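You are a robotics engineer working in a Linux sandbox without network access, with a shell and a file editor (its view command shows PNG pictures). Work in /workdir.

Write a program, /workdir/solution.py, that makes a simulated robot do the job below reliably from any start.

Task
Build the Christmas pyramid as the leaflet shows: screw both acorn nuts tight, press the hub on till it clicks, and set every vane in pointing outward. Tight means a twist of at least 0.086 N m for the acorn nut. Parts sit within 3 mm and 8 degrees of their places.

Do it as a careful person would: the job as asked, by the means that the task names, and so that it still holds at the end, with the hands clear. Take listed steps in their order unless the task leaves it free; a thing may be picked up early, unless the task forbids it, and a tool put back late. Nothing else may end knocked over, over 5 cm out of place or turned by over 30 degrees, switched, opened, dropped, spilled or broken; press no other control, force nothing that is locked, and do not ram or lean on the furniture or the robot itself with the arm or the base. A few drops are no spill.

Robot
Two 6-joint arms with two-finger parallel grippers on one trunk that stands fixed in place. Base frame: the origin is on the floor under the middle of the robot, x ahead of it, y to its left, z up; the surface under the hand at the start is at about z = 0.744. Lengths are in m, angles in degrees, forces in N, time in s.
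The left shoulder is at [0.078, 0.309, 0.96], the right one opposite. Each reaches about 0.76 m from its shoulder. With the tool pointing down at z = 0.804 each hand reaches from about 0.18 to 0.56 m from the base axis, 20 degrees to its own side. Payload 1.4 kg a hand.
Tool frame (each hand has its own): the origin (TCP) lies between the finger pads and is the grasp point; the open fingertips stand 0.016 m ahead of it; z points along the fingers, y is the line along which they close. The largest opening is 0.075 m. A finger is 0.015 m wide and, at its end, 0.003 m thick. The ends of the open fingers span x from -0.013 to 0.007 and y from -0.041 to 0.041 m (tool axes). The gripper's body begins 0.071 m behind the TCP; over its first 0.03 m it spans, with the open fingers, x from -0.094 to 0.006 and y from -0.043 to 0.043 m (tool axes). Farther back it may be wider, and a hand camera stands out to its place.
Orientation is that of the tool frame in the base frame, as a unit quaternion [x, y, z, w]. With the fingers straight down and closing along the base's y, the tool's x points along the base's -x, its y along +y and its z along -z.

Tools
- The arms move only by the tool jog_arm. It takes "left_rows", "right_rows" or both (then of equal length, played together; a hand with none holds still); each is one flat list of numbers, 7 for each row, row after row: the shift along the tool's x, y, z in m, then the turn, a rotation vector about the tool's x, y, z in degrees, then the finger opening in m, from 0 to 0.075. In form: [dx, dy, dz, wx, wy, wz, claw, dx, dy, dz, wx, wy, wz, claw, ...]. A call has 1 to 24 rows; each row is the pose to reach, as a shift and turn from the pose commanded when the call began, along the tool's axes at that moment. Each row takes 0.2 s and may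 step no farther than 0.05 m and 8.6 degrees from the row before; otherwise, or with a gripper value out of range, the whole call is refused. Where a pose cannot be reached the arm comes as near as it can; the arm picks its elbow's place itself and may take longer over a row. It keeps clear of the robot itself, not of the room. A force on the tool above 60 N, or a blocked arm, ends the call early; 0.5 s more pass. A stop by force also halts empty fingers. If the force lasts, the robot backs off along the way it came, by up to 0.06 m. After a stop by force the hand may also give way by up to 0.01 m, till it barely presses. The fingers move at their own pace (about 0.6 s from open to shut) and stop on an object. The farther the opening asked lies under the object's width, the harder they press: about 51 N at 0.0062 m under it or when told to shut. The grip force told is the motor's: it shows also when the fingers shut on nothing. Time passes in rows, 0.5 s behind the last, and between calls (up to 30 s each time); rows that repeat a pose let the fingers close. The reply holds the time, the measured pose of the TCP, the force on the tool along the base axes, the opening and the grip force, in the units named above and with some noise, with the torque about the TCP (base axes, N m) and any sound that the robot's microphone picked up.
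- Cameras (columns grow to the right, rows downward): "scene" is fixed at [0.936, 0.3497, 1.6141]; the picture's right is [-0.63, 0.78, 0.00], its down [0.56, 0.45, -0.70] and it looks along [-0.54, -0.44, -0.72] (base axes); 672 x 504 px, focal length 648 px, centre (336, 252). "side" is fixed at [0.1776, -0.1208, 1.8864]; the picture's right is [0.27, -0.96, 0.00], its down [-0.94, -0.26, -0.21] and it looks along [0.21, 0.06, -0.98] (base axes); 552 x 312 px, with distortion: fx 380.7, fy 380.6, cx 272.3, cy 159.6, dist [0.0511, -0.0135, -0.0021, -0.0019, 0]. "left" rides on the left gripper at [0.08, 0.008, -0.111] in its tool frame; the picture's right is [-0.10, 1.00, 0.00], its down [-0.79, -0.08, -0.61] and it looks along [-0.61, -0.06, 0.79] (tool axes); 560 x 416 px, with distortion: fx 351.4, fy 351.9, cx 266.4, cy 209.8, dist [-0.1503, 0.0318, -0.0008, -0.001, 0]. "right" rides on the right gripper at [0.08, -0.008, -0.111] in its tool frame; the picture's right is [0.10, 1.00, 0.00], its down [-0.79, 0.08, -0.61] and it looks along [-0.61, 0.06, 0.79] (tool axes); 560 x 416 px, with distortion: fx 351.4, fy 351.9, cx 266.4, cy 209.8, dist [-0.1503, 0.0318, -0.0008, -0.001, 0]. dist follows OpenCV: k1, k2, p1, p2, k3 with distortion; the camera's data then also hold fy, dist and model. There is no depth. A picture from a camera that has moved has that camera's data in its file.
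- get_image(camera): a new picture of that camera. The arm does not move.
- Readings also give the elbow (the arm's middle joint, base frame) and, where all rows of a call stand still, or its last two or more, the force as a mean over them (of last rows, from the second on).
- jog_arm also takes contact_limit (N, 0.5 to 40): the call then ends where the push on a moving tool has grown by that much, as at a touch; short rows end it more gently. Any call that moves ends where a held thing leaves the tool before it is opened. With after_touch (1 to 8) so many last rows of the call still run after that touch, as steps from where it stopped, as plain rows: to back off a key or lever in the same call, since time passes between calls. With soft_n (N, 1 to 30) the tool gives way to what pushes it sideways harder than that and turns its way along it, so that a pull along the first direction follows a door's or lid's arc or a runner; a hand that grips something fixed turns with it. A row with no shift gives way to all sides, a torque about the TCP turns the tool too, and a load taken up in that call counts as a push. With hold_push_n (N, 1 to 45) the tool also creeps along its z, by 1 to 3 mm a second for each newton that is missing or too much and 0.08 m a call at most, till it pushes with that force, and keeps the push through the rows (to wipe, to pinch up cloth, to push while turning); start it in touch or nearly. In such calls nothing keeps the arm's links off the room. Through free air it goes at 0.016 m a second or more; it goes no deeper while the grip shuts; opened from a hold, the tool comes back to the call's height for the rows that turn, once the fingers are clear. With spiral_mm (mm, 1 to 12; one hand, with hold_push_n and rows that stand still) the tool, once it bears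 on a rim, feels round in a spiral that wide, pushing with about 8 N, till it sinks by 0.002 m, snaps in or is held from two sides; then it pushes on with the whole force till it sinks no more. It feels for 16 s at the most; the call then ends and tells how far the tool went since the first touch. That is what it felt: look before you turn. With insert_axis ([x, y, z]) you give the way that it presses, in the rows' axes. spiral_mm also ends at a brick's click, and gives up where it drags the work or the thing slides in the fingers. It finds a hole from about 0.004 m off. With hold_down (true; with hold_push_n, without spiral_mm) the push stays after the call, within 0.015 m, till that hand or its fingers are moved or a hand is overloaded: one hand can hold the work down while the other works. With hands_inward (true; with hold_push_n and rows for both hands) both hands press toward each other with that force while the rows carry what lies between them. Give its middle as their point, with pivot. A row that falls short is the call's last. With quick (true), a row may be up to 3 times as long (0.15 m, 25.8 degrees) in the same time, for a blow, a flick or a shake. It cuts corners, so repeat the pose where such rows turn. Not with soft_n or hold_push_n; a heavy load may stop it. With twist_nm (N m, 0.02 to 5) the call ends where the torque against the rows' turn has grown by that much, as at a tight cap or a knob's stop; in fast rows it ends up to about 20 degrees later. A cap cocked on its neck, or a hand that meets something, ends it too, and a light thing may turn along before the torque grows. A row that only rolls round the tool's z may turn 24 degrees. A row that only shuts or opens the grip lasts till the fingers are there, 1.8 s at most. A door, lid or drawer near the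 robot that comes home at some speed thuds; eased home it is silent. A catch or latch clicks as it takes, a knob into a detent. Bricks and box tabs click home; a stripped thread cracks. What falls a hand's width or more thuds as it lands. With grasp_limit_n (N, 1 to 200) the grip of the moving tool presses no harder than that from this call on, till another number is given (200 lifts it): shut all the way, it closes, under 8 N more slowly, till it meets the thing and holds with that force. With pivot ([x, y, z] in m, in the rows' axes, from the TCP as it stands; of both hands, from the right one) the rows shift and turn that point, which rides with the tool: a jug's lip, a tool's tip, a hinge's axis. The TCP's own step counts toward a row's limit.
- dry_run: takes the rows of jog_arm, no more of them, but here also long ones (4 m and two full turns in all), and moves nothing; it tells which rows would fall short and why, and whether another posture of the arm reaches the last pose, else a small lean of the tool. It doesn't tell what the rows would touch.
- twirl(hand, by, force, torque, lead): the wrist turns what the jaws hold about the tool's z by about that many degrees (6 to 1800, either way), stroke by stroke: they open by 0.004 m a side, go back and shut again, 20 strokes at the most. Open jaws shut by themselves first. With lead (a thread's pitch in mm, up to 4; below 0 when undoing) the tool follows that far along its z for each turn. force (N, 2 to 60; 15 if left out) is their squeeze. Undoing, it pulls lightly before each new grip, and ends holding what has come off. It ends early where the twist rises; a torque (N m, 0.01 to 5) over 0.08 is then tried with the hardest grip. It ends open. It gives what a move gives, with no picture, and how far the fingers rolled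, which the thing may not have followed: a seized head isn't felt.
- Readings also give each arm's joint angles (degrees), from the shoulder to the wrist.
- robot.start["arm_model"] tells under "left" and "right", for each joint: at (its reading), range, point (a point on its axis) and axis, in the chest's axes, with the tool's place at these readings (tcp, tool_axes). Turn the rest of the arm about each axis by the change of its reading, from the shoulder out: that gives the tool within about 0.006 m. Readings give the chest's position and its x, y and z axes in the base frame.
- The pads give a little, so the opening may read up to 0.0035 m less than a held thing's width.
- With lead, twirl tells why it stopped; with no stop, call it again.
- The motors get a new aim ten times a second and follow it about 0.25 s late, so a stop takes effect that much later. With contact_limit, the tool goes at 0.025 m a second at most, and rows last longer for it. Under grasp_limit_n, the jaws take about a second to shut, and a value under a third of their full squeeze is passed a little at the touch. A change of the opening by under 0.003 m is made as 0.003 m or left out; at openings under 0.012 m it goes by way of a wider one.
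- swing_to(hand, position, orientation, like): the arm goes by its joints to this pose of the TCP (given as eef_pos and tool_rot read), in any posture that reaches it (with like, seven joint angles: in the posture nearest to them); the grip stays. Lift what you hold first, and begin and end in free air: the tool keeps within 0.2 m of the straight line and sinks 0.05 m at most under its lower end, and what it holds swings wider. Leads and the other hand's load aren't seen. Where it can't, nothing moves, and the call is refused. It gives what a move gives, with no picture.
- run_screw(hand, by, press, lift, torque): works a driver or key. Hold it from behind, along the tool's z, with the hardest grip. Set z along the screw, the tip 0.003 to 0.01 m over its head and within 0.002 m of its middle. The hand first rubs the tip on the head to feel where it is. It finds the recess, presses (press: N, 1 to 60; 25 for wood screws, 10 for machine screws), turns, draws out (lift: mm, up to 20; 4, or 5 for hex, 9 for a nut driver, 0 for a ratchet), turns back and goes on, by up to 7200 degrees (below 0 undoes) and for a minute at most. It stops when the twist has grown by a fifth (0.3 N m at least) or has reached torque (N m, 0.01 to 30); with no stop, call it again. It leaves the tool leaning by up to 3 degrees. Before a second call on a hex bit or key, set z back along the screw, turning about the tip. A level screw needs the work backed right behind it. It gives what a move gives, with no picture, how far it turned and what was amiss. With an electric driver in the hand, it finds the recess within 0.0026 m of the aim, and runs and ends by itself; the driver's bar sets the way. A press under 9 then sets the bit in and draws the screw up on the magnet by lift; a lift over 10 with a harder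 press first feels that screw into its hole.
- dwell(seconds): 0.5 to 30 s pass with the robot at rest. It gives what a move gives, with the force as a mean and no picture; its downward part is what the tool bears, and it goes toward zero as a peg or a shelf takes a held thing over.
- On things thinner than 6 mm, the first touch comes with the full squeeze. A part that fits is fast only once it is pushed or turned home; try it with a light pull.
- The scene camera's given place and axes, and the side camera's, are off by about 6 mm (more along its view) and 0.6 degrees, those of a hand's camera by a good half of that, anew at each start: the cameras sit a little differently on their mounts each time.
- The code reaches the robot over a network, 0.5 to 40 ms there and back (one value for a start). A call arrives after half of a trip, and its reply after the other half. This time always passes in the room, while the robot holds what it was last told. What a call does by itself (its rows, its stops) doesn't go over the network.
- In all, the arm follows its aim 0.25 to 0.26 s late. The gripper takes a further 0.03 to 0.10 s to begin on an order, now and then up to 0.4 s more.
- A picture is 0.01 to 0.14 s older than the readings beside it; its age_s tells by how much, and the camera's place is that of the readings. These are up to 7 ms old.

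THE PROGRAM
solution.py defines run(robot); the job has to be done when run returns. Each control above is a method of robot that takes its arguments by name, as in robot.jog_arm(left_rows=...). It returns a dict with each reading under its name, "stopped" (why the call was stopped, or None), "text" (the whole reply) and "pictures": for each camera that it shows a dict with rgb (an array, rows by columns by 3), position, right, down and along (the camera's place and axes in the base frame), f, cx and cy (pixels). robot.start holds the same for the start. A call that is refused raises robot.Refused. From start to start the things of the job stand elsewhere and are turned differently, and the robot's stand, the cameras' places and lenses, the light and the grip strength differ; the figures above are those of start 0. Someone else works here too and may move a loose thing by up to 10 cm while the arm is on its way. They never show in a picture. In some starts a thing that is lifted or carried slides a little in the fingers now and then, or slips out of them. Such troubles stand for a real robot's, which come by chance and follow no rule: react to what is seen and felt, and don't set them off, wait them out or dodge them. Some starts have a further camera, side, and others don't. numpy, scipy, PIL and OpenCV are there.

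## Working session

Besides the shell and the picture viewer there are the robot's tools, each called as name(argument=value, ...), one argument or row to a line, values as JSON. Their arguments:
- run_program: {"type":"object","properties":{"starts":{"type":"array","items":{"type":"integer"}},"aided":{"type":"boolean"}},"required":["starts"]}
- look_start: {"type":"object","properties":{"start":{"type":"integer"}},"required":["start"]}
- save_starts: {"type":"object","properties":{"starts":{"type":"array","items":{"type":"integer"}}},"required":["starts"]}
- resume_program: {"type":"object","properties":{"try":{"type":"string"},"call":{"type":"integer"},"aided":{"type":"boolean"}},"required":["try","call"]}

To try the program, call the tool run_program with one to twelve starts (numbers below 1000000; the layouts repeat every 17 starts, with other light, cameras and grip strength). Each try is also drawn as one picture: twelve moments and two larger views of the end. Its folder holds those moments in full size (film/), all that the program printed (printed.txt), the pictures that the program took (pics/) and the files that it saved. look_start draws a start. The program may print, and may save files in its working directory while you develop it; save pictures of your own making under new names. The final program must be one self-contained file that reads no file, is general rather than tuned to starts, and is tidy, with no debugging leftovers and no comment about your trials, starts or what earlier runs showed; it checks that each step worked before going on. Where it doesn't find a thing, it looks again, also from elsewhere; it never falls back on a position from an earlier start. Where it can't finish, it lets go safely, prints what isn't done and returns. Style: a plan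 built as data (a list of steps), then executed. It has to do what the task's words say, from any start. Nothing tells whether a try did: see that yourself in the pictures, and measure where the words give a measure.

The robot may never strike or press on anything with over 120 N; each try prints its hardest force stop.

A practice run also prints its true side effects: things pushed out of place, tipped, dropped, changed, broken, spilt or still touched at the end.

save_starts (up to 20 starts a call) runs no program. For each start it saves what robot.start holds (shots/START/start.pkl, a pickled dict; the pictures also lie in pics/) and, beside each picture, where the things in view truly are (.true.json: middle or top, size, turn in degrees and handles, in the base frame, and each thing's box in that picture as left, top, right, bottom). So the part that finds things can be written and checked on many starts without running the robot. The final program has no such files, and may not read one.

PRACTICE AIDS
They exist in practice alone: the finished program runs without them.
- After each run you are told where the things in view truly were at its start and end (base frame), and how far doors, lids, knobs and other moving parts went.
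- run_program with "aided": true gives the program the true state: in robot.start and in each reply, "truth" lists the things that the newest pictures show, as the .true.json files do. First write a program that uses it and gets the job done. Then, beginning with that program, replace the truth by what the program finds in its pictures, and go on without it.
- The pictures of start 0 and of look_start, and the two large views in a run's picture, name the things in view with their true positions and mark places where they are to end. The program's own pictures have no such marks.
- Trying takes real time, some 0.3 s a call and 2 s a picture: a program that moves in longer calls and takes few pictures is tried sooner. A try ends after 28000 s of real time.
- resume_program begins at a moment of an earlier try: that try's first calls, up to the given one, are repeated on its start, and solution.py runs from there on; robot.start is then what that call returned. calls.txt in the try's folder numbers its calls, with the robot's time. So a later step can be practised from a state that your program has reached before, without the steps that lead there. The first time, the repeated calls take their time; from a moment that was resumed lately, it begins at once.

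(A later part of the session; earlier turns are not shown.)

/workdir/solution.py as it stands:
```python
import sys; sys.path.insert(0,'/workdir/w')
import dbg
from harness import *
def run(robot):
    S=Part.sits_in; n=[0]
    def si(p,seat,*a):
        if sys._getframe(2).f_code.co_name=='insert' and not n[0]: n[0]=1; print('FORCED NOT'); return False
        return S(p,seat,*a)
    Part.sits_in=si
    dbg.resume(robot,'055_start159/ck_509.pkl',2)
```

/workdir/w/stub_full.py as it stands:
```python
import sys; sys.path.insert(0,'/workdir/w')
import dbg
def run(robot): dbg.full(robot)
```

```bash
cd /workdir; cat src/40_vision.py src/50_parts.py
```

```text
# ---------------------------------------------------------------------------
# Seeing: shapes are laid over the edges in a picture.
# ---------------------------------------------------------------------------

class Node:
    """A pose with its covariance, fixed to a parent or to the room."""

    def __init__(self, local, cov=None, parent=None, shape=None, name=""):
        self.local, self.parent, self.shape, self.name = local, parent, shape, name
        self.cov = np.zeros((6, 6)) if cov is None else cov
        self.margin = -0.3 * MM

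    @property
    def pose(self):
        return self.local if self.parent is None else self.parent.pose @ self.local

    @property
    def position(self):
        return self.pose[:3, 3]

    @property
    def axis(self):
        return self.pose[:3, 2]

    @property
    def middle(self):
        return apply(self.pose, self.shape.centre)

    def rides_on(self, other):
        return self is other or (self.parent is not None and self.parent.rides_on(other))

    def fix_to(self, parent):
        self.local = self.pose if parent is None else inverse(parent.pose) @ self.pose
        self.parent = parent


class View:
    """One picture and the node of the camera that took it."""

    BINS = 12

    def __init__(self, picture, camera, blockers=()):
        self.camera, self.blockers, self.hand = camera, list(blockers), None
        self.rgb = np.asarray(picture["rgb"], np.float32)
        self.size = np.array(self.rgb.shape[1::-1])
        self.focal = np.array([picture["f"], picture.get("fy", picture["f"])], float)
        self.centre = np.array([picture["cx"], picture["cy"]], float) - 0.5
        self.lens = np.asarray(picture.get("dist", np.zeros(5)), float)
        red, green, blue = np.moveaxis(self.rgb, -1, 0)
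        channels = np.dstack([(red + 2 * green + blue) / 4, red - green, (red + green) / 2 - blue])
        self.channels = cv2.GaussianBlur(channels, (0, 0), 0.6)
        self._find_edges(cv2.GaussianBlur(channels, (0, 0), 1.0))

    def _find_edges(self, channels):
        gx, gy = (cv2.Sobel(channels, cv2.CV_32F, *order, scale=1 / 8) for order in ((1, 0), (0, 1)))
        xx, xy, yy = (np.sum(a * b, axis=2) for a, b in ((gx, gx), (gx, gy), (gy, gy)))
        strength = np.sqrt((xx + yy + np.hypot(xx - yy, 2 * xy)) / 2)
        angle = np.arctan2(2 * xy, xx - yy) / 2
        self.noise = max(float(np.percentile(strength, 35)), 0.5)
        v, u = np.indices(strength.shape, np.float32)
        ahead, behind = (cv2.remap(strength, u + s * np.cos(angle), v + s * np.sin(angle), cv2.INTER_LINEAR)
                         for s in (1, -1))
        ridge = (strength >= ahead) & (strength > behind) & (strength > 1.0 + 2.2 * self.noise)
        offset = ((ahead - behind)[ridge] / (2 * (2 * strength - ahead - behind)[ridge] + 1e-6))
        self.edge_angle = angle[ridge]
        self.edge_cell = np.argwhere(ridge)
        self.edge_pixel = self.edge_cell[:, ::-1] + offset[:, None] * np.c_[np.cos(angle[ridge]), np.sin(angle[ridge])]
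        self.edge_weight = strength[ridge] / (strength[ridge] + 2.5)
        self._nearest = None

    @property
    def nearest(self):
        """For each direction and pixel, the number of the nearest edge point that runs that way."""
        if self._nearest is None:
            self._nearest = np.zeros((self.BINS,) + self.rgb.shape[:2], np.int32)
            for k in range(self.BINS):
                chosen = np.flatnonzero(np.abs(wrapped(self.edge_angle - k * np.pi / self.BINS, np.pi)) < 19 * DEG)
                if len(chosen):
                    empty = np.ones(self.rgb.shape[:2], np.uint8)
                    empty[tuple(self.edge_cell[chosen].T)] = 0
                    labels = cv2.distanceTransformWithLabels(empty, cv2.DIST_L2, 5, labelType=cv2.DIST_LABEL_PIXEL)[1]
                    self._nearest[k] = chosen[np.clip(labels - 1, 0, len(chosen) - 1)]
        return self._nearest

    def pixels(self, points):
        """Where points appear, and whether that is inside the picture."""
        seen = apply(inverse(self.camera.pose), points)
        flat = np.clip(seen[..., :2] / np.maximum(seen[..., 2:], 1e-3), -2, 2)
        x, y = flat[..., 0], flat[..., 1]
        k1, k2, p1, p2, k3 = self.lens
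        r2 = x * x + y * y
        gain = 1 + r2 * (k1 + r2 * (k2 + r2 * k3))
        bent = np.stack([x * gain + 2 * p1 * x * y + p2 * (r2 + 2 * x * x),
                         y * gain + 2 * p2 * x * y + p1 * (r2 + 2 * y * y)], axis=-1)
        pixels = bent * self.focal + self.centre
        inside = (seen[..., 2] > 0.03) & (r2 < 1.8) & np.all((pixels > 3) & (pixels < self.size - 4), axis=-1)
        return pixels, inside

    def rays(self, pixels):
        matrix = np.array([[self.focal[0], 0, self.centre[0]], [0, self.focal[1], self.centre[1]], [0, 0, 1]])
        flat = cv2.undistortPoints(np.asarray(pixels, float).reshape(-1, 1, 2), matrix, self.lens)[:, 0]
        return unit(np.c_[flat, np.ones(len(flat))]) @ self.camera.pose[:3, :3].T

    def visible(self, points, blockers):
        result = self.pixels(points)[1]
        for node in blockers:
            if result.any():
                back = inverse(node.pose)
                result[result] = ~node.shape.blocks(apply(back, self.camera.position),
                                                    apply(back, points[result]), node.margin)
        return result

    def painted(self, paint):
        """How much each pixel looks red, or green (0 to 1)."""
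        logs = np.log(cv2.GaussianBlur(self.rgb, (0, 0), 1.2) + 8)
        cast = np.median(logs[::4, ::4] - logs[::4, ::4, 1:2], axis=(0, 1))
        red, green, blue = np.moveaxis(logs - 0.7 * cast, -1, 0)
        if paint == "red":
            return np.clip((red - green - np.maximum(green - blue, 0) - 0.25) / 0.25, 0, 1)
        return np.clip((green - np.maximum(red, blue - 0.05) - 0.04) / 0.12, 0, 1)

    def ringed(self, mask, radius, level):
        """How fully each pixel is ringed by edges, at a radius measured on the given level."""
        chosen = mask[tuple(self.edge_cell.T)] > 0
        pixels, angles, height = self.edge_pixel[chosen], self.edge_angle[chosen], self.camera.position[2] - level
        maps = np.zeros((self.size[1] // 4 + 1, self.size[0] // 4 + 1, 3))
        if chosen.any():
            rays = self.rays(pixels)
            points = self.camera.position + rays * height / -rays[:, 2:]
            along = np.cross(np.cross(rays, self.rays(pixels + np.c_[-np.sin(angles), np.cos(angles)])), Z)
            terms = np.c_[np.ones(len(angles)), np.cos(2 * angles), np.sin(2 * angles)]
            terms *= self.edge_weight[chosen, None] ** 3
            for side in (-radius, radius):
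                votes, inside = self.pixels(points + side * unit(np.cross(along, Z)))
                np.add.at(maps, tuple(votes[inside, ::-1].T.astype(int) // 4), terms[inside])
        size = radius * self.focal[0] / height
        maps = cv2.resize(cv2.GaussianBlur(maps, (0, 0), size / 13), None, fx=4, fy=4)
        return (maps[..., 0] - norm(maps[..., 1:])) * size / 50

    def bins(self, angles):
        return np.round(angles / np.pi * self.BINS).astype(int) % self.BINS

    def strokes(self, points, tangents):
        """Where edges in the room appear, whether that is inside the picture, and the bins of their directions."""
        pixels, inside = self.pixels(points)
        return pixels, inside, self.bins(heading(self.pixels(points + 1e-4 * tangents)[0] - pixels) + np.pi / 2)

    def matches(self, points, tangents, width):
        """How near edges in the room come to edges in the picture that run their way (0 to 1)."""
        pixels, inside, bins = self.strokes(points, tangents)
        cell = np.clip(np.round(pixels).astype(int), 0, self.size - 1)
        edge = self.nearest[bins, cell[..., 1], cell[..., 0]]
        return inside * self.edge_weight[edge] / (1 + (norm(self.edge_pixel[edge] - pixels) / width) ** 2 / 3) ** 2

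    def novelty(self, things, width):
        """By direction, how near each pixel is to an edge that neither these things nor the robot account for."""
        known = np.zeros((self.BINS,) + self.rgb.shape[:2], bool)
        for thing in things:
            outline = Outline(self, thing, things, 1.0)
            pixels, normals, _ = outline.projected()
            known[(self.bins(heading(normals)), *np.round(pixels).astype(int).T[::-1])] = True
        novel = ~maximum_filter(known, (3, 5, 5), mode="wrap")[(self.bins(self.edge_angle), *self.edge_cell.T)]
        novel &= self.visible(self.camera.position + 0.2 * self.rays(self.edge_pixel), self.blockers)
        empty = np.ones(known.shape, np.uint8)
        for step in (-1, 0, 1):
            chosen = novel & (self.edge_weight > 0.6)
            empty[((self.bins(self.edge_angle[chosen]) + step) % self.BINS, *self.edge_cell[chosen].T)] = 0
        distances = np.array([cv2.distanceTransform(layer, cv2.DIST_L2, 5) for layer in empty])
        return 1 / (1 + (np.minimum(distances, 99) / width) ** 2 / 3) ** 2

    def crossings(self, pixels, normals, reach=5):
        """Offsets along the normals, and weights, of the clearest edges near each pixel."""
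        steps = np.arange(-reach - 1, reach + 1.1, 0.5)
        along = np.c_[-normals[:, 1], normals[:, 0]]
        profile = 0
        for side in (-1.5, -0.5, 0.5, 1.5):
            grid = ((pixels + side * along)[:, None] + normals[:, None] * steps[:, None]).astype(np.float32)
            profile += cv2.remap(self.channels, grid, None, cv2.INTER_CUBIC, borderMode=cv2.BORDER_REPLICATE) / 4
        slope = norm(profile[:, 2:] - profile[:, :-2])
        before, here, after = slope[:, :-2], slope[:, 1:-1], slope[:, 2:]
        around = cv2.dilate(slope, np.ones((1, 13), np.uint8))[:, 1:-1]
        peak = (here >= before) & (here > after) & (here > 0.22 * around)
        excess = np.maximum(here - 2.2 * self.noise, 0) * peak
        weights = excess / (excess + 2.0)
        offsets = steps[2:-2] + np.clip(0.25 * (after - before) / (2 * here - before - after + 1e-6), -0.3, 0.3)
        best = np.argsort(-weights, axis=1)[:, :3]
        return np.take_along_axis(offsets, best, 1), np.take_along_axis(weights, best, 1)


class Outline:
    """The edge points of one thing that one view should show."""

    def __init__(self, view, thing, blockers, spacing=3.0):
        self.view, self.thing = view, thing
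        eye = apply(inverse(thing.pose), view.camera.position)
        spacing *= max(1.0, (thing.shape.radius / 0.09) ** 0.6)
        points, tangents = thing.shape.edges(eye, spacing * norm(eye - thing.shape.centre) / view.focal[0])
        keep = view.visible(apply(thing.pose, points), [thing])
        self.whole = len(points) - np.sum(view.pixels(apply(thing.pose, points))[1] & ~keep)
        others = [other for other in blockers + view.blockers if other is not thing]
        keep[keep] = view.visible(apply(thing.pose, points[keep]), others)
        self.points, self.tangents = points[keep], tangents[keep]

    def projected(self, free=()):
        """Pixels, edge normals, and how the pixels move with a twist of each free node."""
        view, where = self.view, self.thing.pose
        points = apply(where, self.points)
        probes = view.pixels(points + np.vstack([np.zeros(3), np.eye(3) * 1e-5])[:, None])[0]
        gradient = np.moveaxis(probes[1:] - probes[0], 0, 2) / 1e-5
        along = unit(np.einsum("nij,nj->ni", gradient, self.tangents @ where[:3, :3].T))
        motion = np.zeros((len(points), 2, 6 * len(free)))
        for k, node in enumerate(free):
            sign = int(self.thing.rides_on(node)) - int(view.camera.rides_on(node))
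            if sign:
                axes = sign * (np.eye(3) if node.parent is None else node.parent.pose[:3, :3])
                motion[:, :, 6 * k:6 * k + 3] = gradient @ axes
                motion[:, :, 6 * k + 3:6 * k + 6] = np.cross((points - node.position)[:, None], gradient) @ axes
        return probes[0], np.c_[-along[:, 1], along[:, 0]], motion

    def support(self, tolerance=1.0):
        """For each point, how well an edge in the picture bears it out (0 to 1)."""
        if not len(self.points):
            return np.zeros(0)
        pixels, normals, _ = self.projected()
        offsets, weights = self.view.crossings(pixels, normals, reach=3)
        return np.max(weights * np.exp(-0.5 * (offsets / tolerance) ** 2), axis=1)


class Fit:
    """Moves free nodes, as far as their covariances allow, till the things' outlines lie on edges."""

    EDGE_SIGMA, SLACK, CHANCE = 1.3, 0.5, 0.35

    def __init__(self, views, things, free, blockers):
        self.views, self.things, self.free, self.blockers = views, things, free, blockers
        self.priors = [node.local for node in free]
        self.roots = np.zeros((6 * len(free),) * 2)
        for k, node in enumerate(free):
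            values, vectors = np.linalg.eigh(node.cov)
            self.roots[6 * k:6 * k + 6, 6 * k:6 * k + 6] = vectors * np.sqrt(np.maximum(values, 0))
        self.state = np.zeros(6 * len(free))
        self.information = np.eye(len(self.state))
        self.count, self.quality, self.outlines = 0, 0.0, []

    def place(self, state):
        self.state = state
        for node, prior, twist in zip(self.free, self.priors, (self.roots @ state).reshape(-1, 6)):
            node.local = nudged(prior, twist)

    def undo(self):
        self.place(0 * self.state)

    def trace(self):
        outlines = (Outline(view, thing, self.blockers) for view in self.views for thing in self.things)
        self.outlines = [outline for outline in outlines if len(outline.points) > 2]
        return bool(self.outlines)

    def search(self, tries=60, width=6.0):
        """Coarse stage: pulls many starts onto the nearest edges and keeps the best."""
        if not self.trace():
            return self
        rng = np.random.default_rng(0)
        states = self.state + rng.normal(size=(tries, len(self.state))) * np.linspace(0, 1.7, tries)[:, None] ** 0.5
        stride = 1 + sum(len(outline.points) for outline in self.outlines) // 400
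        groups = []
        for outline in self.outlines:
            pixels, normals, motion = (a[::stride] for a in outline.projected(self.free))
            groups.append((outline.view, pixels, normals, motion @ self.roots, outline.view.bins(heading(normals))))
        slopes = np.vstack([np.einsum("ni,nik->nk", group[2], group[3]) for group in groups])
        for sigma in np.r_[np.geomspace(width, 1.2, 8), 1.2]:
            gaps, weights = [], []
            for view, pixels, normals, motion, bins in groups:
                moved = pixels + np.moveaxis(motion @ (states - self.state).T, 2, 0)
                cell = np.clip(np.round(moved).astype(int), 0, view.size - 1)
                edge = view.nearest[bins, cell[..., 1], cell[..., 0]]
                offset = view.edge_pixel[edge] - moved
                gaps.append(np.sum(offset * normals, axis=2))
                miss = (0.7 * gaps[-1] ** 2 + 0.3 * np.sum(offset ** 2, axis=2)) / sigma ** 2
                weights.append(view.edge_weight[edge] / (1 + miss / 3) ** 2)
            gaps, weights = np.hstack(gaps), np.hstack(weights)
            scores = weights.sum(axis=1) * stride - 0.6 * np.sum(states ** 2, axis=1)
            weights = weights * stride / (sigma * self.EDGE_SIGMA) ** 2
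            matrices = (slopes.T * weights[:, None]) @ slopes + np.eye(len(self.state))
            states = states + np.linalg.solve(matrices, ((weights * gaps) @ slopes - states)[..., None])[..., 0]
        self.place(states[np.argmax(scores)])
        return self

    def refine(self, widths=(1.5, 0.9)):
        """Fine stage: weighted least squares on edges found across the outlines.

        Blur, glare and play put each outline a little off, so each may also shift and swell by itself.
        """
        self.count, self.quality = 0, 0.0
        for width in widths:
            if not self.trace():
                return self
            slopes, slacks, crossings = [], [], []
            for outline in self.outlines:
                pixels, normals, motion = outline.projected(self.free)
                spokes = pixels - pixels.mean(axis=0)
                slopes.append(np.einsum("ni,nik->nk", normals, motion) @ self.roots)
                slacks.append(self.SLACK * np.c_[normals, np.sum(normals * spokes, axis=1) / norm(spokes).mean()])
                crossings.append(outline.view.crossings(pixels, normals))
            slopes, (offsets, strengths) = np.c_[np.vstack(slopes), block_diag(*slacks)], np.hstack(crossings)
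            state = start = np.r_[self.state, np.zeros(3 * len(slacks))]
            for sigma in np.geomspace(width, 0.7, 6):
                gaps = offsets - (slopes @ (state - start))[:, None]
                likely = strengths * np.exp(-0.5 * (gaps / sigma) ** 2)
                shares = likely / (likely.sum(axis=1, keepdims=True) + 0.25) / self.EDGE_SIGMA ** 2
                self.information = (slopes.T * shares.sum(axis=1)) @ slopes + np.eye(len(state))
                state = state + np.linalg.solve(self.information, np.sum(shares * gaps, axis=1) @ slopes - state)
            self.place(state[:len(self.state)])
            self.count = len(gaps)
            self.quality = float(np.mean(np.max(strengths * np.exp(-0.5 * gaps ** 2), axis=1)))
        return self

    @property
    def evidence(self):
        """How many more edge points are borne out than chance would give."""
        return (self.quality - self.CHANCE) * self.count

    def covariance(self, node):
        roots = self.roots[6 * self.free.index(node):][:6]
        return roots @ np.linalg.inv(self.information)[:len(self.state), :len(self.state)] @ roots.T

    def support(self, host):
        """Mean support and number of the visible edge points of a thing and of what rides on it."""
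        values = np.concatenate([o.support() for o in self.outlines if o.thing.rides_on(host)] + [np.zeros(0)])
        return values.sum() / max(len(values), 1), len(values)


def camera_pose(picture):
    axes = np.array([picture["right"], picture["down"], picture["along"]], float).T
    return pose(Rotation.from_matrix(axes).as_matrix(), picture["position"])


# ---------------------------------------------------------------------------
# The kit, in millimetres. Each part's origin is the middle of its lowest face
# as it stands in the pyramid. The kit's own origin is under the base's pin,
# with x toward the leaflet.
# ---------------------------------------------------------------------------

TABLE_HEIGHT = 0.744
BOARD_X, BOARD_Y, BOARD_THICKNESS = (-179.6, 138.4), (-399.1, 399.1), 12
BASE_RADIUS, PLATE_TOP, BASE_TOP, WASHER_TOP, PIN_TOP = 108.9, 16.6, 18, 21, 41
CUPS = [(x * 65.4, y * 51.1) for x in (1, -1) for y in (-1, 1)]
CUP_DEPTH = 6
PILLAR_SPAN, TENON, SHOULDER, STUD_TOP = 74, 12, 124, 142
DISC_TOP, RECESS_SPAN, RECESS_DEPTH, SPINDLE_TOP = 9.2, 31, 6, 157
BEAM_SEAT, BEAM_TOP = BASE_TOP - TENON + SHOULDER, 10
NUT_SEAT, THREAD_LENGTH, THREAD_PITCH = SHOULDER + BEAM_TOP, 5.6, 1.0
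HUB_TOP, HUB_BORE, SOCKET_SPAN, PEG = 15.5, 9.8, 18, 12
CLICK_TRAVEL = 1.5
RACK_PEGS = [(x, y, 10.1) for x in (-145, 5) for y in (-180, -260, -340)]
STAND_HOLES, STAND_TOP = [(89, 300, 2), (89, 360, 2)], 13.6
BEAM_REST = (-159, 0, 8)
BATTEN_ENDS = [(x, y, 8) for x in (-176, -142) for y in (-40, 40)]


def base_shape():
    pin = Turned([(8.8, BASE_TOP), (8.8, WASHER_TOP, 1), (2.3, WASHER_TOP), (2.3, PIN_TOP)])
    plate = Turned([(111, 0), (111.3, 9.1), (109.4, 14.3), (108.1, PLATE_TOP)])
    cups = [Rim((x, y, PLATE_TOP), 19.55) for x, y in CUPS]
    mortises = [Rim((0, side * PILLAR_SPAN, PLATE_TOP), 5.3, 0) for side in (-1, 1)]
    return Shape([pin, plate], cups + mortises)


def tray_shape():
    board = box(BOARD_X, BOARD_Y, (-BOARD_THICKNESS, 0))
    stand = box((73.8, 105.2), (284.3, 375.7), (0, STAND_TOP))
    bars = [box((x + a, x + b), (-354.5, -165.5), (0, 21.4))
            for x in (-145, 5) for a, b in ((-14.1, 14.5), (38.8, 46.6))]
    battens = [box((-176, -142), (y - 4, y + 4), (0, 7.5)) for y in (-40, 40)]
    return Shape([board, stand] + bars, hidden=battens)


def carousel_shape():
    disc = Turned([(46.1, 0), (46.1, DISC_TOP, 1)])
    column = Turned([(8, DISC_TOP), (6.45, 12.5), (6.45, 54), (7.3, 56.5), (4.5, 60), (2.4, 60), (2.4, SPINDLE_TOP)])
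    return Shape([disc, column], [Rim((side * RECESS_SPAN, 0, DISC_TOP), 9.3) for side in (-1, 1)])


def spruce_shape():
    tiers = [(13.3, 9, 1), (7, 20.3), (11.35, 20.3, 1), (5.8, 31.5), (9, 31.5, 1), (0.3, 48.8)]
    return Shape([Turned([(8.95, 0), (8.95, 9)]), Turned(tiers)])


def angel_shape():
    head = [(6.9 * np.cos(a * DEG), 41.3 + 6.9 * np.sin(a * DEG)) for a in (-60, -25, 10, 40, 70, 90)]
    return Shape([Turned([(8.95, 0), (8.95, 9.2)]), Turned([(12.6, 9.2, 1), (5.8, 34.4)]),
                  Turned(head)])


def light_shape():
    return Shape([Turned([(18.9, 0), (18.9, 15.9, 1)])])


def pillar_shape():
    turned = [(10.5, TENON), (10.5, 16), (7.8, 20), (9.8, 24, 1), (9.8, 27.5, 1), (7.8, 32), (8.9, 52), (8.1, 104.3),
              (9.9, 108.3, 1), (9.9, 112, 1), (7.8, 116), (10.5, 120), (10.5, SHOULDER, 1)]
    return Shape([box((-5, 5), (-5, 5), (0, TENON)), Turned(turned),
                  Turned([(2.7, SHOULDER), (2.7, STUD_TOP - 1), (1.7, STUD_TOP)])])


def beam_shape():
    ends = [(12.25 * np.sin(a), side * (PILLAR_SPAN + 12.25 * np.cos(a)), z)
            for a in np.linspace(-np.pi / 2, np.pi / 2, 7) for side in (-1, 1) for z in (0, BEAM_TOP)]
    holes = [Rim((0, y, BEAM_TOP), radius) for y, radius in ((-PILLAR_SPAN, 3.7), (0, 3.2), (PILLAR_SPAN, 3.7))]
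    return Shape([Convex(ends)], holes)


def nut_shape():
    body = Turned([(10.8, 0, 1), (11.7, 10.1), (10.1, 14.2), (5.8, 17.5), (1, 19.1)])
    return Shape([body], [Rim((0, 0, 0), 3.65, up=-1)])


def hub_shape():
    sockets = [Rim((SOCKET_SPAN * np.cos(a), SOCKET_SPAN * np.sin(a), 15.1), 3.3, a) for a in np.arange(6) * np.pi / 3]
    return Shape([Turned([(27, 0), (27, 15.1, 1)])], sockets + [Rim((0, 0, 0), 2.8, up=-1)])


def vane_shape():
    outline = [(34.5, 7.15), (84.05, 20.95), (94.05, 14), (97, 0.5)]
    blade = np.array([(x, side * y, z) for x, y in outline for side in (-1, 1) for z in (-0.7, 0.7)])
    return Shape([box((-3, 3), (-3, 3), (0, PEG)), box((-3.7, 47.8), (-3.45, 3.45), (PEG, 24.4)),
                  Convex(blade @ rot(27.3 * DEG * X).T + [0, 0, 20.5], crease=100)])
```

```bash
cd /workdir; rm -rf bak/src_c14; cp -r src bak/src_c14; cp w/stub_full.py solution.py; df -h . | tail -1
```

```text
/dev/vda        252G   28G   54G  35% /
```

run_program(
  starts=[147,148,149,150,151,152,153,154,155,156,157,158],
)

```text
start 147: the program ran to its end; ended at 1784 s after 813 calls; force stops 0; side effects: none; picture: runs/058_start147/film.png
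truly, at the start (base frame, m): carousel with spindle middle [0.474, 0.152, 0.84], turned -11.0 degrees; turned angel middle [0.359, 0.311, 0.785], turned -35.0 degrees; turned spruce middle [0.453, 0.38, 0.786], turned -97.0 degrees; turned pillar middle [0.503, 0.277, 0.834], turned -94.0 degrees; turned pillar middle [0.508, 0.337, 0.834], turned -94.0 degrees; cross beam middle [0.232, -0.003, 0.774], turned -94.0 degrees; pyramid vane middle [0.429, -0.199, 0.787], turned -4.0 degrees; pyramid vane middle [0.422, -0.279, 0.787], turned -4.0 degrees; pyramid vane middle [0.416, -0.358, 0.787], turned -4.0 degrees; pyramid vane middle [0.279, -0.187, 0.787], turned -4.0 degrees; pyramid vane middle [0.273, -0.267, 0.787], turned -4.0 degrees; pyramid vane middle [0.267, -0.347, 0.787], turned -4.0 degrees; wax tea light middle [0.243, 0.126, 0.769], turned 136.0 degrees; wax tea light middle [0.273, 0.214, 0.769], turned -94.0 degrees; wax tea light middle [0.269, 0.308, 0.769], turned -141.0 degrees; wax tea light middle [0.341, 0.401, 0.764], turned -48.0 degrees
truly, at the end (base frame, m): carousel with spindle middle [0.391, -0.015, 0.861], turned 63.0 degrees; turned angel middle [0.418, -0.029, 0.809], turned -46.0 degrees; turned spruce middle [0.363, -0.002, 0.81], turned -16.0 degrees; turned pillar middle [0.385, -0.089, 0.838], turned 172.0 degrees; turned pillar middle [0.396, 0.058, 0.838], turned -97.0 degrees; cross beam middle [0.391, -0.016, 0.896], turned -94.0 degrees; pyramid vane middle [0.326, -0.006, 0.947], turned 171.0 degrees; pyramid vane middle [0.367, 0.046, 0.947], turned 111.0 degrees; pyramid vane middle [0.35, -0.066, 0.947], turned -129.0 degrees; pyramid vane middle [0.432, 0.036, 0.947], turned 51.0 degrees; pyramid vane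 middle [0.456, -0.025, 0.947], turned -9.0 degrees; pyramid vane middle [0.414, -0.076, 0.947], turned -69.0 degrees; wax tea light middle [0.452, -0.072, 0.781], turned 147.0 degrees; wax tea light middle [0.46, 0.031, 0.781], turned -9.0 degrees; wax tea light middle [0.321, -0.061, 0.781], turned 71.0 degrees; wax tea light middle [0.33, 0.04, 0.781], turned -87.0 degrees

start 148: the program ran to its end; ended at 1931 s after 905 calls; force stops 0; side effects: none; picture: runs/058_start148/film.png
truly, at the start (base frame, m): carousel with spindle middle [0.437, 0.206, 0.833], turned -58.0 degrees; turned angel middle [0.461, 0.462, 0.752], turned 173.0 degrees; turned spruce middle [0.344, 0.397, 0.778], turned -125.0 degrees; turned pillar middle [0.454, 0.306, 0.827], turned -88.0 degrees; turned pillar middle [0.452, 0.366, 0.827], turned -88.0 degrees; cross beam middle [0.215, -0.002, 0.767], turned -88.0 degrees; pyramid vane middle [0.432, -0.175, 0.78], turned 2.0 degrees; pyramid vane middle [0.435, -0.255, 0.78], turned 2.0 degrees; pyramid vane middle [0.437, -0.335, 0.78], turned 2.0 degrees; pyramid vane middle [0.282, -0.18, 0.78], turned 2.0 degrees; pyramid vane middle [0.285, -0.26, 0.78], turned 2.0 degrees; pyramid vane middle [0.288, -0.34, 0.78], turned 2.0 degrees; wax tea light middle [0.283, 0.255, 0.762], turned -177.0 degrees; wax tea light middle [0.232, 0.219, 0.762], turned -88.0 degrees; wax tea light middle [0.229, 0.288, 0.762], turned -88.0 degrees; wax tea light middle [0.246, 0.388, 0.762], turned 94.0 degrees
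truly, at the end (base frame, m): carousel with spindle middle [0.374, 0.004, 0.854], turned -165.0 degrees; turned angel middle [0.366, 0.034, 0.802], turned 70.0 degrees; turned spruce middle [0.383, -0.026, 0.802], turned 155.0 degrees; turned pillar middle [0.376, -0.07, 0.831], turned 178.0 degrees; turned pillar middle [0.372, 0.078, 0.831], turned -91.0 degrees; cross beam middle [0.374, 0.003, 0.889], turned -89.0 degrees; pyramid vane middle [0.415, 0.055, 0.94], turned 51.0 degrees; pyramid vane middle [0.35, 0.065, 0.94], turned 112.0 degrees; pyramid vane middle [0.439, -0.006, 0.94], turned -9.0 degrees; pyramid vane middle [0.309, 0.013, 0.94], turned 172.0 degrees; pyramid vane middle [0.398, -0.057, 0.94], turned -68.0 degrees; pyramid vane middle [0.333, -0.047, 0.94], turned -128.0 degrees; wax tea light middle [0.31, -0.049, 0.774], turned 146.0 degrees; wax tea light middle [0.441, -0.045, 0.774], turned 8.0 degrees; wax tea light middle [0.438, 0.057, 0.774], turned -23.0 degrees; wax tea light middle [0.308, 0.053, 0.774], turned 117.0 degrees

start 149: the program ran to its end; ended at 1803 s after 875 calls; force stops 0; side effects: none; picture: runs/058_start149/film.png
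truly, at the start (base frame, m): carousel with spindle middle [0.539, 0.122, 0.832], turned 91.0 degrees; turned angel middle [0.377, 0.259, 0.778], turned 55.0 degrees; turned spruce middle [0.43, 0.252, 0.778], turned 178.0 degrees; turned pillar middle [0.56, 0.195, 0.827], turned -93.0 degrees; turned pillar middle [0.563, 0.255, 0.827], turned -93.0 degrees; cross beam middle [0.295, -0.091, 0.767], turned -93.0 degrees; pyramid vane middle [0.496, -0.282, 0.78], turned -3.0 degrees; pyramid vane middle [0.491, -0.362, 0.78], turned -3.0 degrees; pyramid vane middle [0.487, -0.442, 0.78], turned -3.0 degrees; pyramid vane middle [0.346, -0.274, 0.78], turned -3.0 degrees; pyramid vane middle [0.342, -0.354, 0.78], turned -3.0 degrees; pyramid vane middle [0.337, -0.434, 0.78], turned -3.0 degrees; wax tea light middle [0.327, 0.057, 0.762], turned -93.0 degrees; wax tea light middle [0.315, 0.254, 0.762], turned -76.0 degrees; wax tea light middle [0.531, 0.316, 0.75], turned 89.0 degrees; wax tea light middle [0.356, 0.322, 0.756], turned 46.0 degrees
truly, at the end (base frame, m): carousel with spindle middle [0.454, -0.1, 0.853], turned 145.0 degrees; turned angel middle [0.471, -0.074, 0.802], turned -1.0 degrees; turned spruce middle [0.436, -0.126, 0.802], turned 21.0 degrees; turned pillar middle [0.449, -0.173, 0.831], turned -97.0 degrees; turned pillar middle [0.458, -0.026, 0.831], turned -93.0 degrees; cross beam middle [0.454, -0.1, 0.889], turned -93.0 degrees; pyramid vane middle [0.507, -0.137, 0.94], turned -35.0 degrees; pyramid vane middle [0.513, -0.073, 0.94], turned 25.0 degrees; pyramid vane middle [0.447, -0.165, 0.94], turned -95.0 degrees; pyramid vane middle [0.46, -0.035, 0.94], turned 85.0 degrees; pyramid vane middle [0.394, -0.127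, 0.94], turned -155.0 degrees; pyramid vane middle [0.4, -0.062, 0.94], turned 145.0 degrees; wax tea light middle [0.516, -0.154, 0.774], turned -138.0 degrees; wax tea light middle [0.521, -0.052, 0.774], turned -33.0 degrees; wax tea light middle [0.391, -0.044, 0.774], turned 62.0 degrees; wax tea light middle [0.385, -0.147, 0.774], turned -67.0 degrees

start 150: the program ran to its end; ended at 2456 s after 1131 calls; force stops 0; side effects: none; picture: runs/058_start150/film.png
truly, at the start (base frame, m): carousel with spindle middle [0.457, 0.132, 0.831], turned -65.0 degrees; turned angel middle [0.43, 0.233, 0.777], turned 52.0 degrees; turned spruce middle [0.373, 0.353, 0.765], turned 42.0 degrees; turned pillar middle [0.485, 0.23, 0.825], turned -95.0 degrees; turned pillar middle [0.49, 0.29, 0.825], turned -95.0 degrees; cross beam middle [0.212, -0.048, 0.765], turned -95.0 degrees; pyramid vane middle [0.407, -0.245, 0.778], turned -5.0 degrees; pyramid vane middle [0.4, -0.325, 0.778], turned -5.0 degrees; pyramid vane middle [0.393, -0.404, 0.778], turned -5.0 degrees; pyramid vane middle [0.257, -0.232, 0.778], turned -5.0 degrees; pyramid vane middle [0.251, -0.312, 0.778], turned -5.0 degrees; pyramid vane middle [0.244, -0.392, 0.778], turned -5.0 degrees; wax tea light middle [0.215, 0.086, 0.76], turned -45.0 degrees; wax tea light middle [0.284, 0.192, 0.76], turned -65.0 degrees; wax tea light middle [0.289, 0.289, 0.76], turned 88.0 degrees; wax tea light middle [0.289, 0.358, 0.756], turned 59.0 degrees
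truly, at the end (base frame, m): carousel with spindle middle [0.37, -0.061, 0.852], turned -132.0 degrees; turned angel middle [0.347, -0.04, 0.801], turned -12.0 degrees; turned spruce middle [0.393, -0.082, 0.801], turned -13.0 degrees; turned pillar middle [0.364, -0.135, 0.829], turned -99.0 degrees; turned pillar middle [0.377, 0.012, 0.829], turned -98.0 degrees; cross beam middle [0.371, -0.061, 0.887], turned -95.0 degrees; pyramid vane middle [0.432, -0.082, 0.938], turned -19.0 degrees; pyramid vane middle [0.419, -0.018, 0.938], turned 41.0 degrees; pyramid vane middle [0.321, -0.104, 0.938], turned -139.0 degrees; pyramid vane middle [0.383, -0.125, 0.938], turned -79.0 degrees; pyramid vane middle [0.308, -0.04, 0.938], turned 161.0 degrees; pyramid vane middle [0.357, 0.003, 0.938], turned 101.0 degrees; wax tea light middle [0.431, -0.118, 0.772], turned -42.0 degrees; wax tea light middle [0.44, -0.017, 0.772], turned -68.0 degrees; wax tea light middle [0.301, -0.107, 0.772], turned 43.0 degrees; wax tea light middle [0.31, -0.005, 0.772], turned 15.0 degrees

start 151: the program ran to its end; ended at 2136 s after 1040 calls; force stops 0; side effects: none; picture: runs/058_start151/film.png
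truly, at the start (base frame, m): carousel with spindle middle [0.535, 0.201, 0.826], turned -56.0 degrees; turned angel middle [0.445, 0.31, 0.771], turned -26.0 degrees; turned spruce middle [0.362, 0.324, 0.772], turned 13.0 degrees; turned pillar middle [0.548, 0.302, 0.82], turned -86.0 degrees; turned pillar middle [0.543, 0.362, 0.82], turned -86.0 degrees; cross beam middle [0.32, -0.015, 0.76], turned -86.0 degrees; pyramid vane middle [0.543, -0.18, 0.773], turned 4.0 degrees; pyramid vane middle [0.549, -0.259, 0.773], turned 4.0 degrees; pyramid vane middle [0.554, -0.339, 0.773], turned 4.0 degrees; pyramid vane middle [0.393, -0.19, 0.773], turned 4.0 degrees; pyramid vane middle [0.399, -0.27, 0.773], turned 4.0 degrees; pyramid vane middle [0.405, -0.35, 0.773], turned 4.0 degrees; wax tea light middle [0.274, 0.221, 0.751], turned -69.0 degrees; wax tea light middle [0.347, 0.253, 0.755], turned 43.0 degrees; wax tea light middle [0.477, 0.407, 0.751], turned -170.0 degrees; wax tea light middle [0.306, 0.377, 0.755], turned 52.0 degrees
truly, at the end (base frame, m): carousel with spindle middle [0.479, -0.003, 0.847], turned 145.0 degrees; turned angel middle [0.462, -0.028, 0.795], turned 171.0 degrees; turned spruce middle [0.497, 0.022, 0.796], turned 11.0 degrees; turned pillar middle [0.484, -0.077, 0.824], turned -90.0 degrees; turned pillar middle [0.474, 0.07, 0.824], turned -88.0 degrees; cross beam middle [0.479, -0.003, 0.882], turned -86.0 degrees; pyramid vane middle [0.466, -0.067, 0.933], turned -101.0 degrees; pyramid vane middle [0.528, -0.047, 0.933], turned -41.0 degrees; pyramid vane middle [0.417, -0.024, 0.933], turned -161.0 degrees; pyramid vane middle [0.492, 0.061, 0.933], turned 79.0 degrees; pyramid vane middle [0.541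, 0.018, 0.933], turned 19.0 degrees; pyramid vane middle [0.43, 0.04, 0.933], turned 139.0 degrees; wax tea light middle [0.548, -0.05, 0.767], turned 174.0 degrees; wax tea light middle [0.541, 0.052, 0.767], turned -27.0 degrees; wax tea light middle [0.411, 0.043, 0.767], turned 161.0 degrees; wax tea light middle [0.418, -0.059, 0.767], turned -157.0 degrees

start 152: the program ran to its end; ended at 1712 s after 782 calls; force stops 0; side effects: none; picture: runs/058_start152/film.png
truly, at the start (base frame, m): carousel with spindle middle [0.494, 0.185, 0.827], turned -67.0 degrees; turned angel middle [0.497, 0.454, 0.746], turned -176.0 degrees; turned spruce middle [0.461, 0.327, 0.773], turned 113.0 degrees; turned pillar middle [0.525, 0.282, 0.821], turned -97.0 degrees; turned pillar middle [0.532, 0.342, 0.821], turned -97.0 degrees; cross beam middle [0.243, 0.014, 0.761], turned -97.0 degrees; pyramid vane middle [0.43, -0.19, 0.774], turned -7.0 degrees; pyramid vane middle [0.421, -0.269, 0.774], turned -7.0 degrees; pyramid vane middle [0.411, -0.349, 0.774], turned -7.0 degrees; pyramid vane middle [0.281, -0.172, 0.774], turned -7.0 degrees; pyramid vane middle [0.272, -0.252, 0.774], turned -7.0 degrees; pyramid vane middle [0.262, -0.331, 0.774], turned -7.0 degrees; wax tea light middle [0.227, 0.149, 0.752], turned 76.0 degrees; wax tea light middle [0.283, 0.252, 0.756], turned 33.0 degrees; wax tea light middle [0.31, 0.309, 0.756], turned 76.0 degrees; wax tea light middle [0.338, 0.381, 0.756], turned 82.0 degrees
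truly, at the end (base frame, m): carousel with spindle middle [0.405, -0.004, 0.848], turned -128.0 degrees; turned angel middle [0.38, 0.014, 0.797], turned 104.0 degrees; turned spruce middle [0.43, -0.024, 0.797], turned 31.0 degrees; turned pillar middle [0.394, -0.078, 0.825], turned -102.0 degrees; turned pillar middle [0.416, 0.069, 0.825], turned -102.0 degrees; cross beam middle [0.406, -0.004, 0.883], turned -98.0 degrees; pyramid vane middle [0.388, 0.059, 0.934], turned 105.0 degrees; pyramid vane middle [0.451, 0.042, 0.934], turned 45.0 degrees; pyramid vane middle [0.358, -0.051, 0.934], turned -135.0 degrees; pyramid vane middle [0.468, -0.021, 0.934], turned -15.0 degrees; pyramid vane middle [0.422, -0.068, 0.934], turned -75.0 degrees; pyramid vane middle [0.342, 0.013, 0.934], turned 165.0 degrees; wax tea light middle [0.477, 0.037, 0.768], turned 157.0 degrees; wax tea light middle [0.462, -0.065, 0.768], turned 33.0 degrees; wax tea light middle [0.333, -0.045, 0.768], turned 32.0 degrees; wax tea light middle [0.348, 0.056, 0.768], turned 100.0 degrees

start 153: the program ran to its end; ended at 1756 s after 812 calls; force stops 0; side effects: none; picture: runs/058_start153/film.png
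truly, at the start (base frame, m): carousel with spindle middle [0.526, 0.007, 0.835], turned -171.0 degrees; turned angel middle [0.485, 0.249, 0.769], turned -110.0 degrees; turned spruce middle [0.336, 0.183, 0.781], turned 5.0 degrees; turned pillar middle [0.557, 0.123, 0.829], turned -96.0 degrees; turned pillar middle [0.563, 0.182, 0.829], turned -96.0 degrees; cross beam middle [0.28, -0.152, 0.769], turned -96.0 degrees; pyramid vane middle [0.472, -0.351, 0.782], turned -6.0 degrees; pyramid vane middle [0.464, -0.431, 0.782], turned -6.0 degrees; pyramid vane middle [0.456, -0.511, 0.782], turned -6.0 degrees; pyramid vane middle [0.322, -0.337, 0.782], turned -6.0 degrees; pyramid vane middle [0.315, -0.416, 0.782], turned -6.0 degrees; pyramid vane middle [0.307, -0.496, 0.782], turned -6.0 degrees; wax tea light middle [0.341, 0.044, 0.764], turned 178.0 degrees; wax tea light middle [0.269, 0.069, 0.76], turned -146.0 degrees; wax tea light middle [0.332, 0.135, 0.764], turned -96.0 degrees; wax tea light middle [0.336, 0.26, 0.759], turned -126.0 degrees
truly, at the end (base frame, m): carousel with spindle middle [0.436, -0.164, 0.856], turned -113.0 degrees; turned angel middle [0.408, -0.151, 0.805], turned -51.0 degrees; turned spruce middle [0.465, -0.176, 0.805], turned 110.0 degrees; turned pillar middle [0.427, -0.237, 0.833], turned -101.0 degrees; turned pillar middle [0.446, -0.091, 0.833], turned -101.0 degrees; cross beam middle [0.436, -0.165, 0.891], turned 83.0 degrees; pyramid vane middle [0.444, -0.099, 0.942], turned 84.0 degrees; pyramid vane middle [0.489, -0.203, 0.942], turned -36.0 degrees; pyramid vane middle [0.429, -0.229, 0.942], turned -96.0 degrees; pyramid vane middle [0.377, -0.19, 0.942], turned -156.0 degrees; pyramid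 vane middle [0.496, -0.138, 0.942], turned 24.0 degrees; pyramid vane middle [0.384, -0.125, 0.942], turned 144.0 degrees; wax tea light middle [0.508, -0.122, 0.776], turned 175.0 degrees; wax tea light middle [0.495, -0.223, 0.776], turned 141.0 degrees; wax tea light middle [0.365, -0.206, 0.776], turned -105.0 degrees; wax tea light middle [0.378, -0.104, 0.776], turned 164.0 degrees

start 154: the program ran to its end; ended at 2142 s after 933 calls; force stops 0; side effects: none; picture: runs/058_start154/film.png
truly, at the start (base frame, m): carousel with spindle middle [0.505, 0.116, 0.828], turned -57.0 degrees; turned angel middle [0.36, 0.215, 0.773], turned 146.0 degrees; turned spruce middle [0.531, 0.364, 0.746], turned 6.0 degrees; turned pillar middle [0.52, 0.217, 0.822], turned -87.0 degrees; turned pillar middle [0.517, 0.277, 0.822], turned -87.0 degrees; cross beam middle [0.286, -0.095, 0.762], turned -87.0 degrees; pyramid vane middle [0.506, -0.265, 0.775], turned 3.0 degrees; pyramid vane middle [0.509, -0.344, 0.775], turned 3.0 degrees; pyramid vane middle [0.513, -0.424, 0.775], turned 3.0 degrees; pyramid vane middle [0.356, -0.272, 0.775], turned 3.0 degrees; pyramid vane middle [0.36, -0.352, 0.775], turned 3.0 degrees; pyramid vane middle [0.364, -0.432, 0.775], turned 3.0 degrees; wax tea light middle [0.303, 0.056, 0.757], turned -87.0 degrees; wax tea light middle [0.251, 0.303, 0.757], turned 43.0 degrees; wax tea light middle [0.284, 0.226, 0.757], turned 105.0 degrees; wax tea light middle [0.396, 0.319, 0.753], turned 1.0 degrees
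truly, at the end (base frame, m): carousel with spindle middle [0.445, -0.089, 0.849], turned 47.0 degrees; turned angel middle [0.468, -0.11, 0.797], turned -109.0 degrees; turned spruce middle [0.423, -0.068, 0.797], turned 173.0 degrees; turned pillar middle [0.45, -0.163, 0.826], turned -90.0 degrees; turned pillar middle [0.44, -0.015, 0.826], turned -89.0 degrees; cross beam middle [0.445, -0.089, 0.884], turned 94.0 degrees; pyramid vane middle [0.451, -0.024, 0.935], turned 85.0 degrees; pyramid vane middle [0.392, -0.052, 0.935], turned 145.0 degrees; pyramid vane middle [0.505, -0.062, 0.935], turned 25.0 degrees; pyramid vane middle [0.499, -0.127, 0.935], turned -35.0 degrees; pyramid vane middle [0.386, -0.117, 0.935], turned -155.0 degrees; pyramid vane middle [0.44, -0.154, 0.935], turned -95.0 degrees; wax tea light middle [0.513, -0.136, 0.769], turned -120.0 degrees; wax tea light middle [0.383, -0.144, 0.769], turned -124.0 degrees; wax tea light middle [0.507, -0.034, 0.769], turned -151.0 degrees; wax tea light middle [0.376, -0.042, 0.769], turned 127.0 degrees

start 155: the program ran to its end; ended at 2065 s after 996 calls; force stops 0; side effects: none; picture: runs/058_start155/film.png
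truly, at the start (base frame, m): carousel with spindle middle [0.525, 0.25, 0.83], turned -59.0 degrees; turned angel middle [0.443, 0.386, 0.776], turned -14.0 degrees; turned spruce middle [0.469, 0.505, 0.749], turned 173.0 degrees; turned pillar middle [0.544, 0.35, 0.825], turned -89.0 degrees; turned pillar middle [0.543, 0.41, 0.825], turned -89.0 degrees; cross beam middle [0.3, 0.046, 0.765], turned -89.0 degrees; pyramid vane middle [0.514, -0.131, 0.777], turned 1.0 degrees; pyramid vane middle [0.515, -0.21, 0.777], turned 1.0 degrees; pyramid vane middle [0.516, -0.29, 0.777], turned 1.0 degrees; pyramid vane middle [0.364, -0.133, 0.777], turned 1.0 degrees; pyramid vane middle [0.365, -0.213, 0.777], turned 1.0 degrees; pyramid vane middle [0.366, -0.293, 0.777], turned 1.0 degrees; wax tea light middle [0.278, 0.265, 0.76], turned 63.0 degrees; wax tea light middle [0.25, 0.403, 0.748], turned -68.0 degrees; wax tea light middle [0.35, 0.356, 0.76], turned 177.0 degrees; wax tea light middle [0.329, 0.432, 0.76], turned 6.0 degrees
truly, at the end (base frame, m): carousel with spindle middle [0.462, 0.044, 0.851], turned 108.0 degrees; turned angel middle [0.491, 0.054, 0.8], turned -109.0 degrees; turned spruce middle [0.433, 0.034, 0.8], turned 169.0 degrees; turned pillar middle [0.465, -0.03, 0.829], turned -89.0 degrees; turned pillar middle [0.459, 0.117, 0.829], turned -90.0 degrees; cross beam middle [0.462, 0.044, 0.887], turned -87.0 degrees; pyramid vane middle [0.397, 0.049, 0.937], turned 176.0 degrees; pyramid vane middle [0.425, -0.01, 0.937], turned -124.0 degrees; pyramid vane middle [0.49, -0.015, 0.937], turned -64.0 degrees; pyramid vane middle [0.434, 0.103, 0.937], turned 116.0 degrees; pyramid vane middle [0.527, 0.039, 0.937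], turned -4.0 degrees; pyramid vane middle [0.499, 0.098, 0.937], turned 56.0 degrees; wax tea light middle [0.53, -0.005, 0.772], turned -79.0 degrees; wax tea light middle [0.526, 0.098, 0.772], turned 7.0 degrees; wax tea light middle [0.4, -0.01, 0.772], turned 103.0 degrees; wax tea light middle [0.395, 0.092, 0.772], turned 0.0 degrees

start 156: the program ran to its end; ended at 1865 s after 836 calls; force stops 0; side effects: none; picture: runs/058_start156/film.png
truly, at the start (base frame, m): carousel with spindle middle [0.507, 0.141, 0.823], turned -65.0 degrees; turned angel middle [0.439, 0.302, 0.769], turned -82.0 degrees; turned spruce middle [0.46, 0.396, 0.742], turned -180.0 degrees; turned pillar middle [0.535, 0.239, 0.818], turned -95.0 degrees; turned pillar middle [0.539, 0.299, 0.818], turned -95.0 degrees; cross beam middle [0.262, -0.04, 0.758], turned -95.0 degrees; pyramid vane middle [0.457, -0.236, 0.77], turned -5.0 degrees; pyramid vane middle [0.451, -0.316, 0.77], turned -5.0 degrees; pyramid vane middle [0.445, -0.395, 0.77], turned -5.0 degrees; pyramid vane middle [0.308, -0.224, 0.77], turned -5.0 degrees; pyramid vane middle [0.302, -0.304, 0.77], turned -5.0 degrees; pyramid vane middle [0.295, -0.383, 0.77], turned -5.0 degrees; wax tea light middle [0.298, 0.108, 0.753], turned -95.0 degrees; wax tea light middle [0.304, 0.178, 0.753], turned -95.0 degrees; wax tea light middle [0.309, 0.248, 0.753], turned -95.0 degrees; wax tea light middle [0.307, 0.306, 0.753], turned 179.0 degrees
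truly, at the end (base frame, m): carousel with spindle middle [0.421, -0.051, 0.844], turned -106.0 degrees; turned angel middle [0.391, -0.042, 0.793], turned -51.0 degrees; turned spruce middle [0.45, -0.06, 0.793], turned -147.0 degrees; turned pillar middle [0.414, -0.125, 0.822], turned -99.0 degrees; turned pillar middle [0.428, 0.022, 0.822], turned -98.0 degrees; cross beam middle [0.421, -0.051, 0.88], turned -95.0 degrees; pyramid vane middle [0.476, -0.085, 0.93], turned -32.0 degrees; pyramid vane middle [0.478, -0.02, 0.93], turned 28.0 degrees; pyramid vane middle [0.419, -0.116, 0.93], turned -92.0 degrees; pyramid vane middle [0.423, 0.015, 0.93], turned 88.0 degrees; pyramid vane middle [0.363, -0.082, 0.93], turned -152.0 degrees; pyramid vane middle [0.365, -0.017, 0.93], turned 148.0 degrees; wax tea light middle [0.481, -0.107, 0.765], turned -83.0 degrees; wax tea light middle [0.49, -0.007, 0.765], turned -99.0 degrees; wax tea light middle [0.351, -0.096, 0.765], turned 179.0 degrees; wax tea light middle [0.36, 0.005, 0.765], turned -150.0 degrees

start 157: the program ran to its end; ended at 1964 s after 968 calls; force stops 0; side effects: none; picture: runs/058_start157/film.png
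truly, at the start (base frame, m): carousel with spindle middle [0.574, 0.069, 0.833], turned -76.0 degrees; turned angel middle [0.535, 0.187, 0.778], turned -119.0 degrees; turned spruce middle [0.564, 0.237, 0.779], turned -79.0 degrees; turned pillar middle [0.601, 0.181, 0.827], turned -91.0 degrees; turned pillar middle [0.602, 0.241, 0.827], turned -91.0 degrees; cross beam middle [0.346, -0.113, 0.767], turned -91.0 degrees; pyramid vane middle [0.552, -0.298, 0.78], turned -1.0 degrees; pyramid vane middle [0.55, -0.378, 0.78], turned -1.0 degrees; pyramid vane middle [0.549, -0.458, 0.78], turned -1.0 degrees; pyramid vane middle [0.402, -0.294, 0.78], turned -1.0 degrees; pyramid vane middle [0.4, -0.374, 0.78], turned -1.0 degrees; pyramid vane middle [0.399, -0.454, 0.78], turned -1.0 degrees; wax tea light middle [0.339, 0.043, 0.762], turned -13.0 degrees; wax tea light middle [0.313, 0.116, 0.756], turned 0.0 degrees; wax tea light middle [0.421, 0.225, 0.762], turned 128.0 degrees; wax tea light middle [0.411, 0.301, 0.756], turned -101.0 degrees
truly, at the end (base frame, m): carousel with spindle middle [0.505, -0.116, 0.854], turned -142.0 degrees; turned angel middle [0.524, -0.141, 0.802], turned 101.0 degrees; turned spruce middle [0.486, -0.092, 0.803], turned -138.0 degrees; turned pillar middle [0.503, -0.191, 0.831], turned -91.0 degrees; turned pillar middle [0.507, -0.042, 0.831], turned -91.0 degrees; cross beam middle [0.505, -0.116, 0.889], turned 88.0 degrees; pyramid vane middle [0.478, -0.056, 0.94], turned 114.0 degrees; pyramid vane middle [0.543, -0.063, 0.94], turned 54.0 degrees; pyramid vane middle [0.57, -0.123, 0.94], turned -6.0 degrees; pyramid vane middle [0.467, -0.169, 0.94], turned -126.0 degrees; pyramid vane middle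 [0.532, -0.176, 0.94], turned -66.0 degrees; pyramid vane middle [0.44, -0.11, 0.94], turned 174.0 degrees; wax tea light middle [0.572, -0.066, 0.774], turned 25.0 degrees; wax tea light middle [0.57, -0.169, 0.774], turned -66.0 degrees; wax tea light middle [0.438, -0.166, 0.774], turned 134.0 degrees; wax tea light middle [0.441, -0.064, 0.774], turned -162.0 degrees

start 158: the program ran to its end; ended at 2158 s after 1076 calls; force stops 0; side effects: none; picture: runs/058_start158/film.png
truly, at the start (base frame, m): carousel with spindle middle [0.452, 0.184, 0.825], turned -60.0 degrees; turned angel middle [0.424, 0.4, 0.759], turned 21.0 degrees; turned spruce middle [0.412, 0.326, 0.771], turned 71.0 degrees; turned pillar middle [0.472, 0.284, 0.82], turned -90.0 degrees; turned pillar middle [0.471, 0.344, 0.82], turned -90.0 degrees; cross beam middle [0.224, -0.016, 0.76], turned -90.0 degrees; pyramid vane middle [0.435, -0.196, 0.772], turned 0.0 degrees; pyramid vane middle [0.435, -0.276, 0.772], turned 0.0 degrees; pyramid vane middle [0.435, -0.356, 0.772], turned 0.0 degrees; pyramid vane middle [0.285, -0.196, 0.772], turned 0.0 degrees; pyramid vane middle [0.285, -0.276, 0.772], turned 0.0 degrees; pyramid vane middle [0.285, -0.356, 0.772], turned 0.0 degrees; wax tea light middle [0.247, 0.134, 0.755], turned -90.0 degrees; wax tea light middle [0.189, 0.215, 0.75], turned 164.0 degrees; wax tea light middle [0.247, 0.274, 0.755], turned -90.0 degrees; wax tea light middle [0.264, 0.347, 0.755], turned -18.0 degrees
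truly, at the end (base frame, m): carousel with spindle middle [0.382, -0.016, 0.846], turned 152.0 degrees; turned angel middle [0.397, 0.011, 0.795], turned 41.0 degrees; turned spruce middle [0.368, -0.043, 0.795], turned -100.0 degrees; turned pillar middle [0.382, -0.09, 0.824], turned -94.0 degrees; turned pillar middle [0.383, 0.058, 0.824], turned -94.0 degrees; cross beam middle [0.383, -0.016, 0.882], turned -90.0 degrees; pyramid vane middle [0.393, -0.081, 0.932], turned -80.0 degrees; pyramid vane middle [0.444, -0.039, 0.932], turned -20.0 degrees; pyramid vane middle [0.332, -0.058, 0.932], turned -140.0 degrees; pyramid vane middle [0.433, 0.025, 0.932], turned 40.0 degrees; pyramid vane middle [0.372, 0.048, 0.932], turned 100.0 degrees; pyramid vane middle [0.321, 0.006, 0.932], turned 160.0 degrees; wax tea light middle [0.448, -0.068, 0.767], turned 127.0 degrees; wax tea light middle [0.449, 0.034, 0.767], turned -115.0 degrees; wax tea light middle [0.316, -0.067, 0.767], turned 135.0 degrees; wax tea light middle [0.317, 0.035, 0.767], turned 21.0 degrees
```

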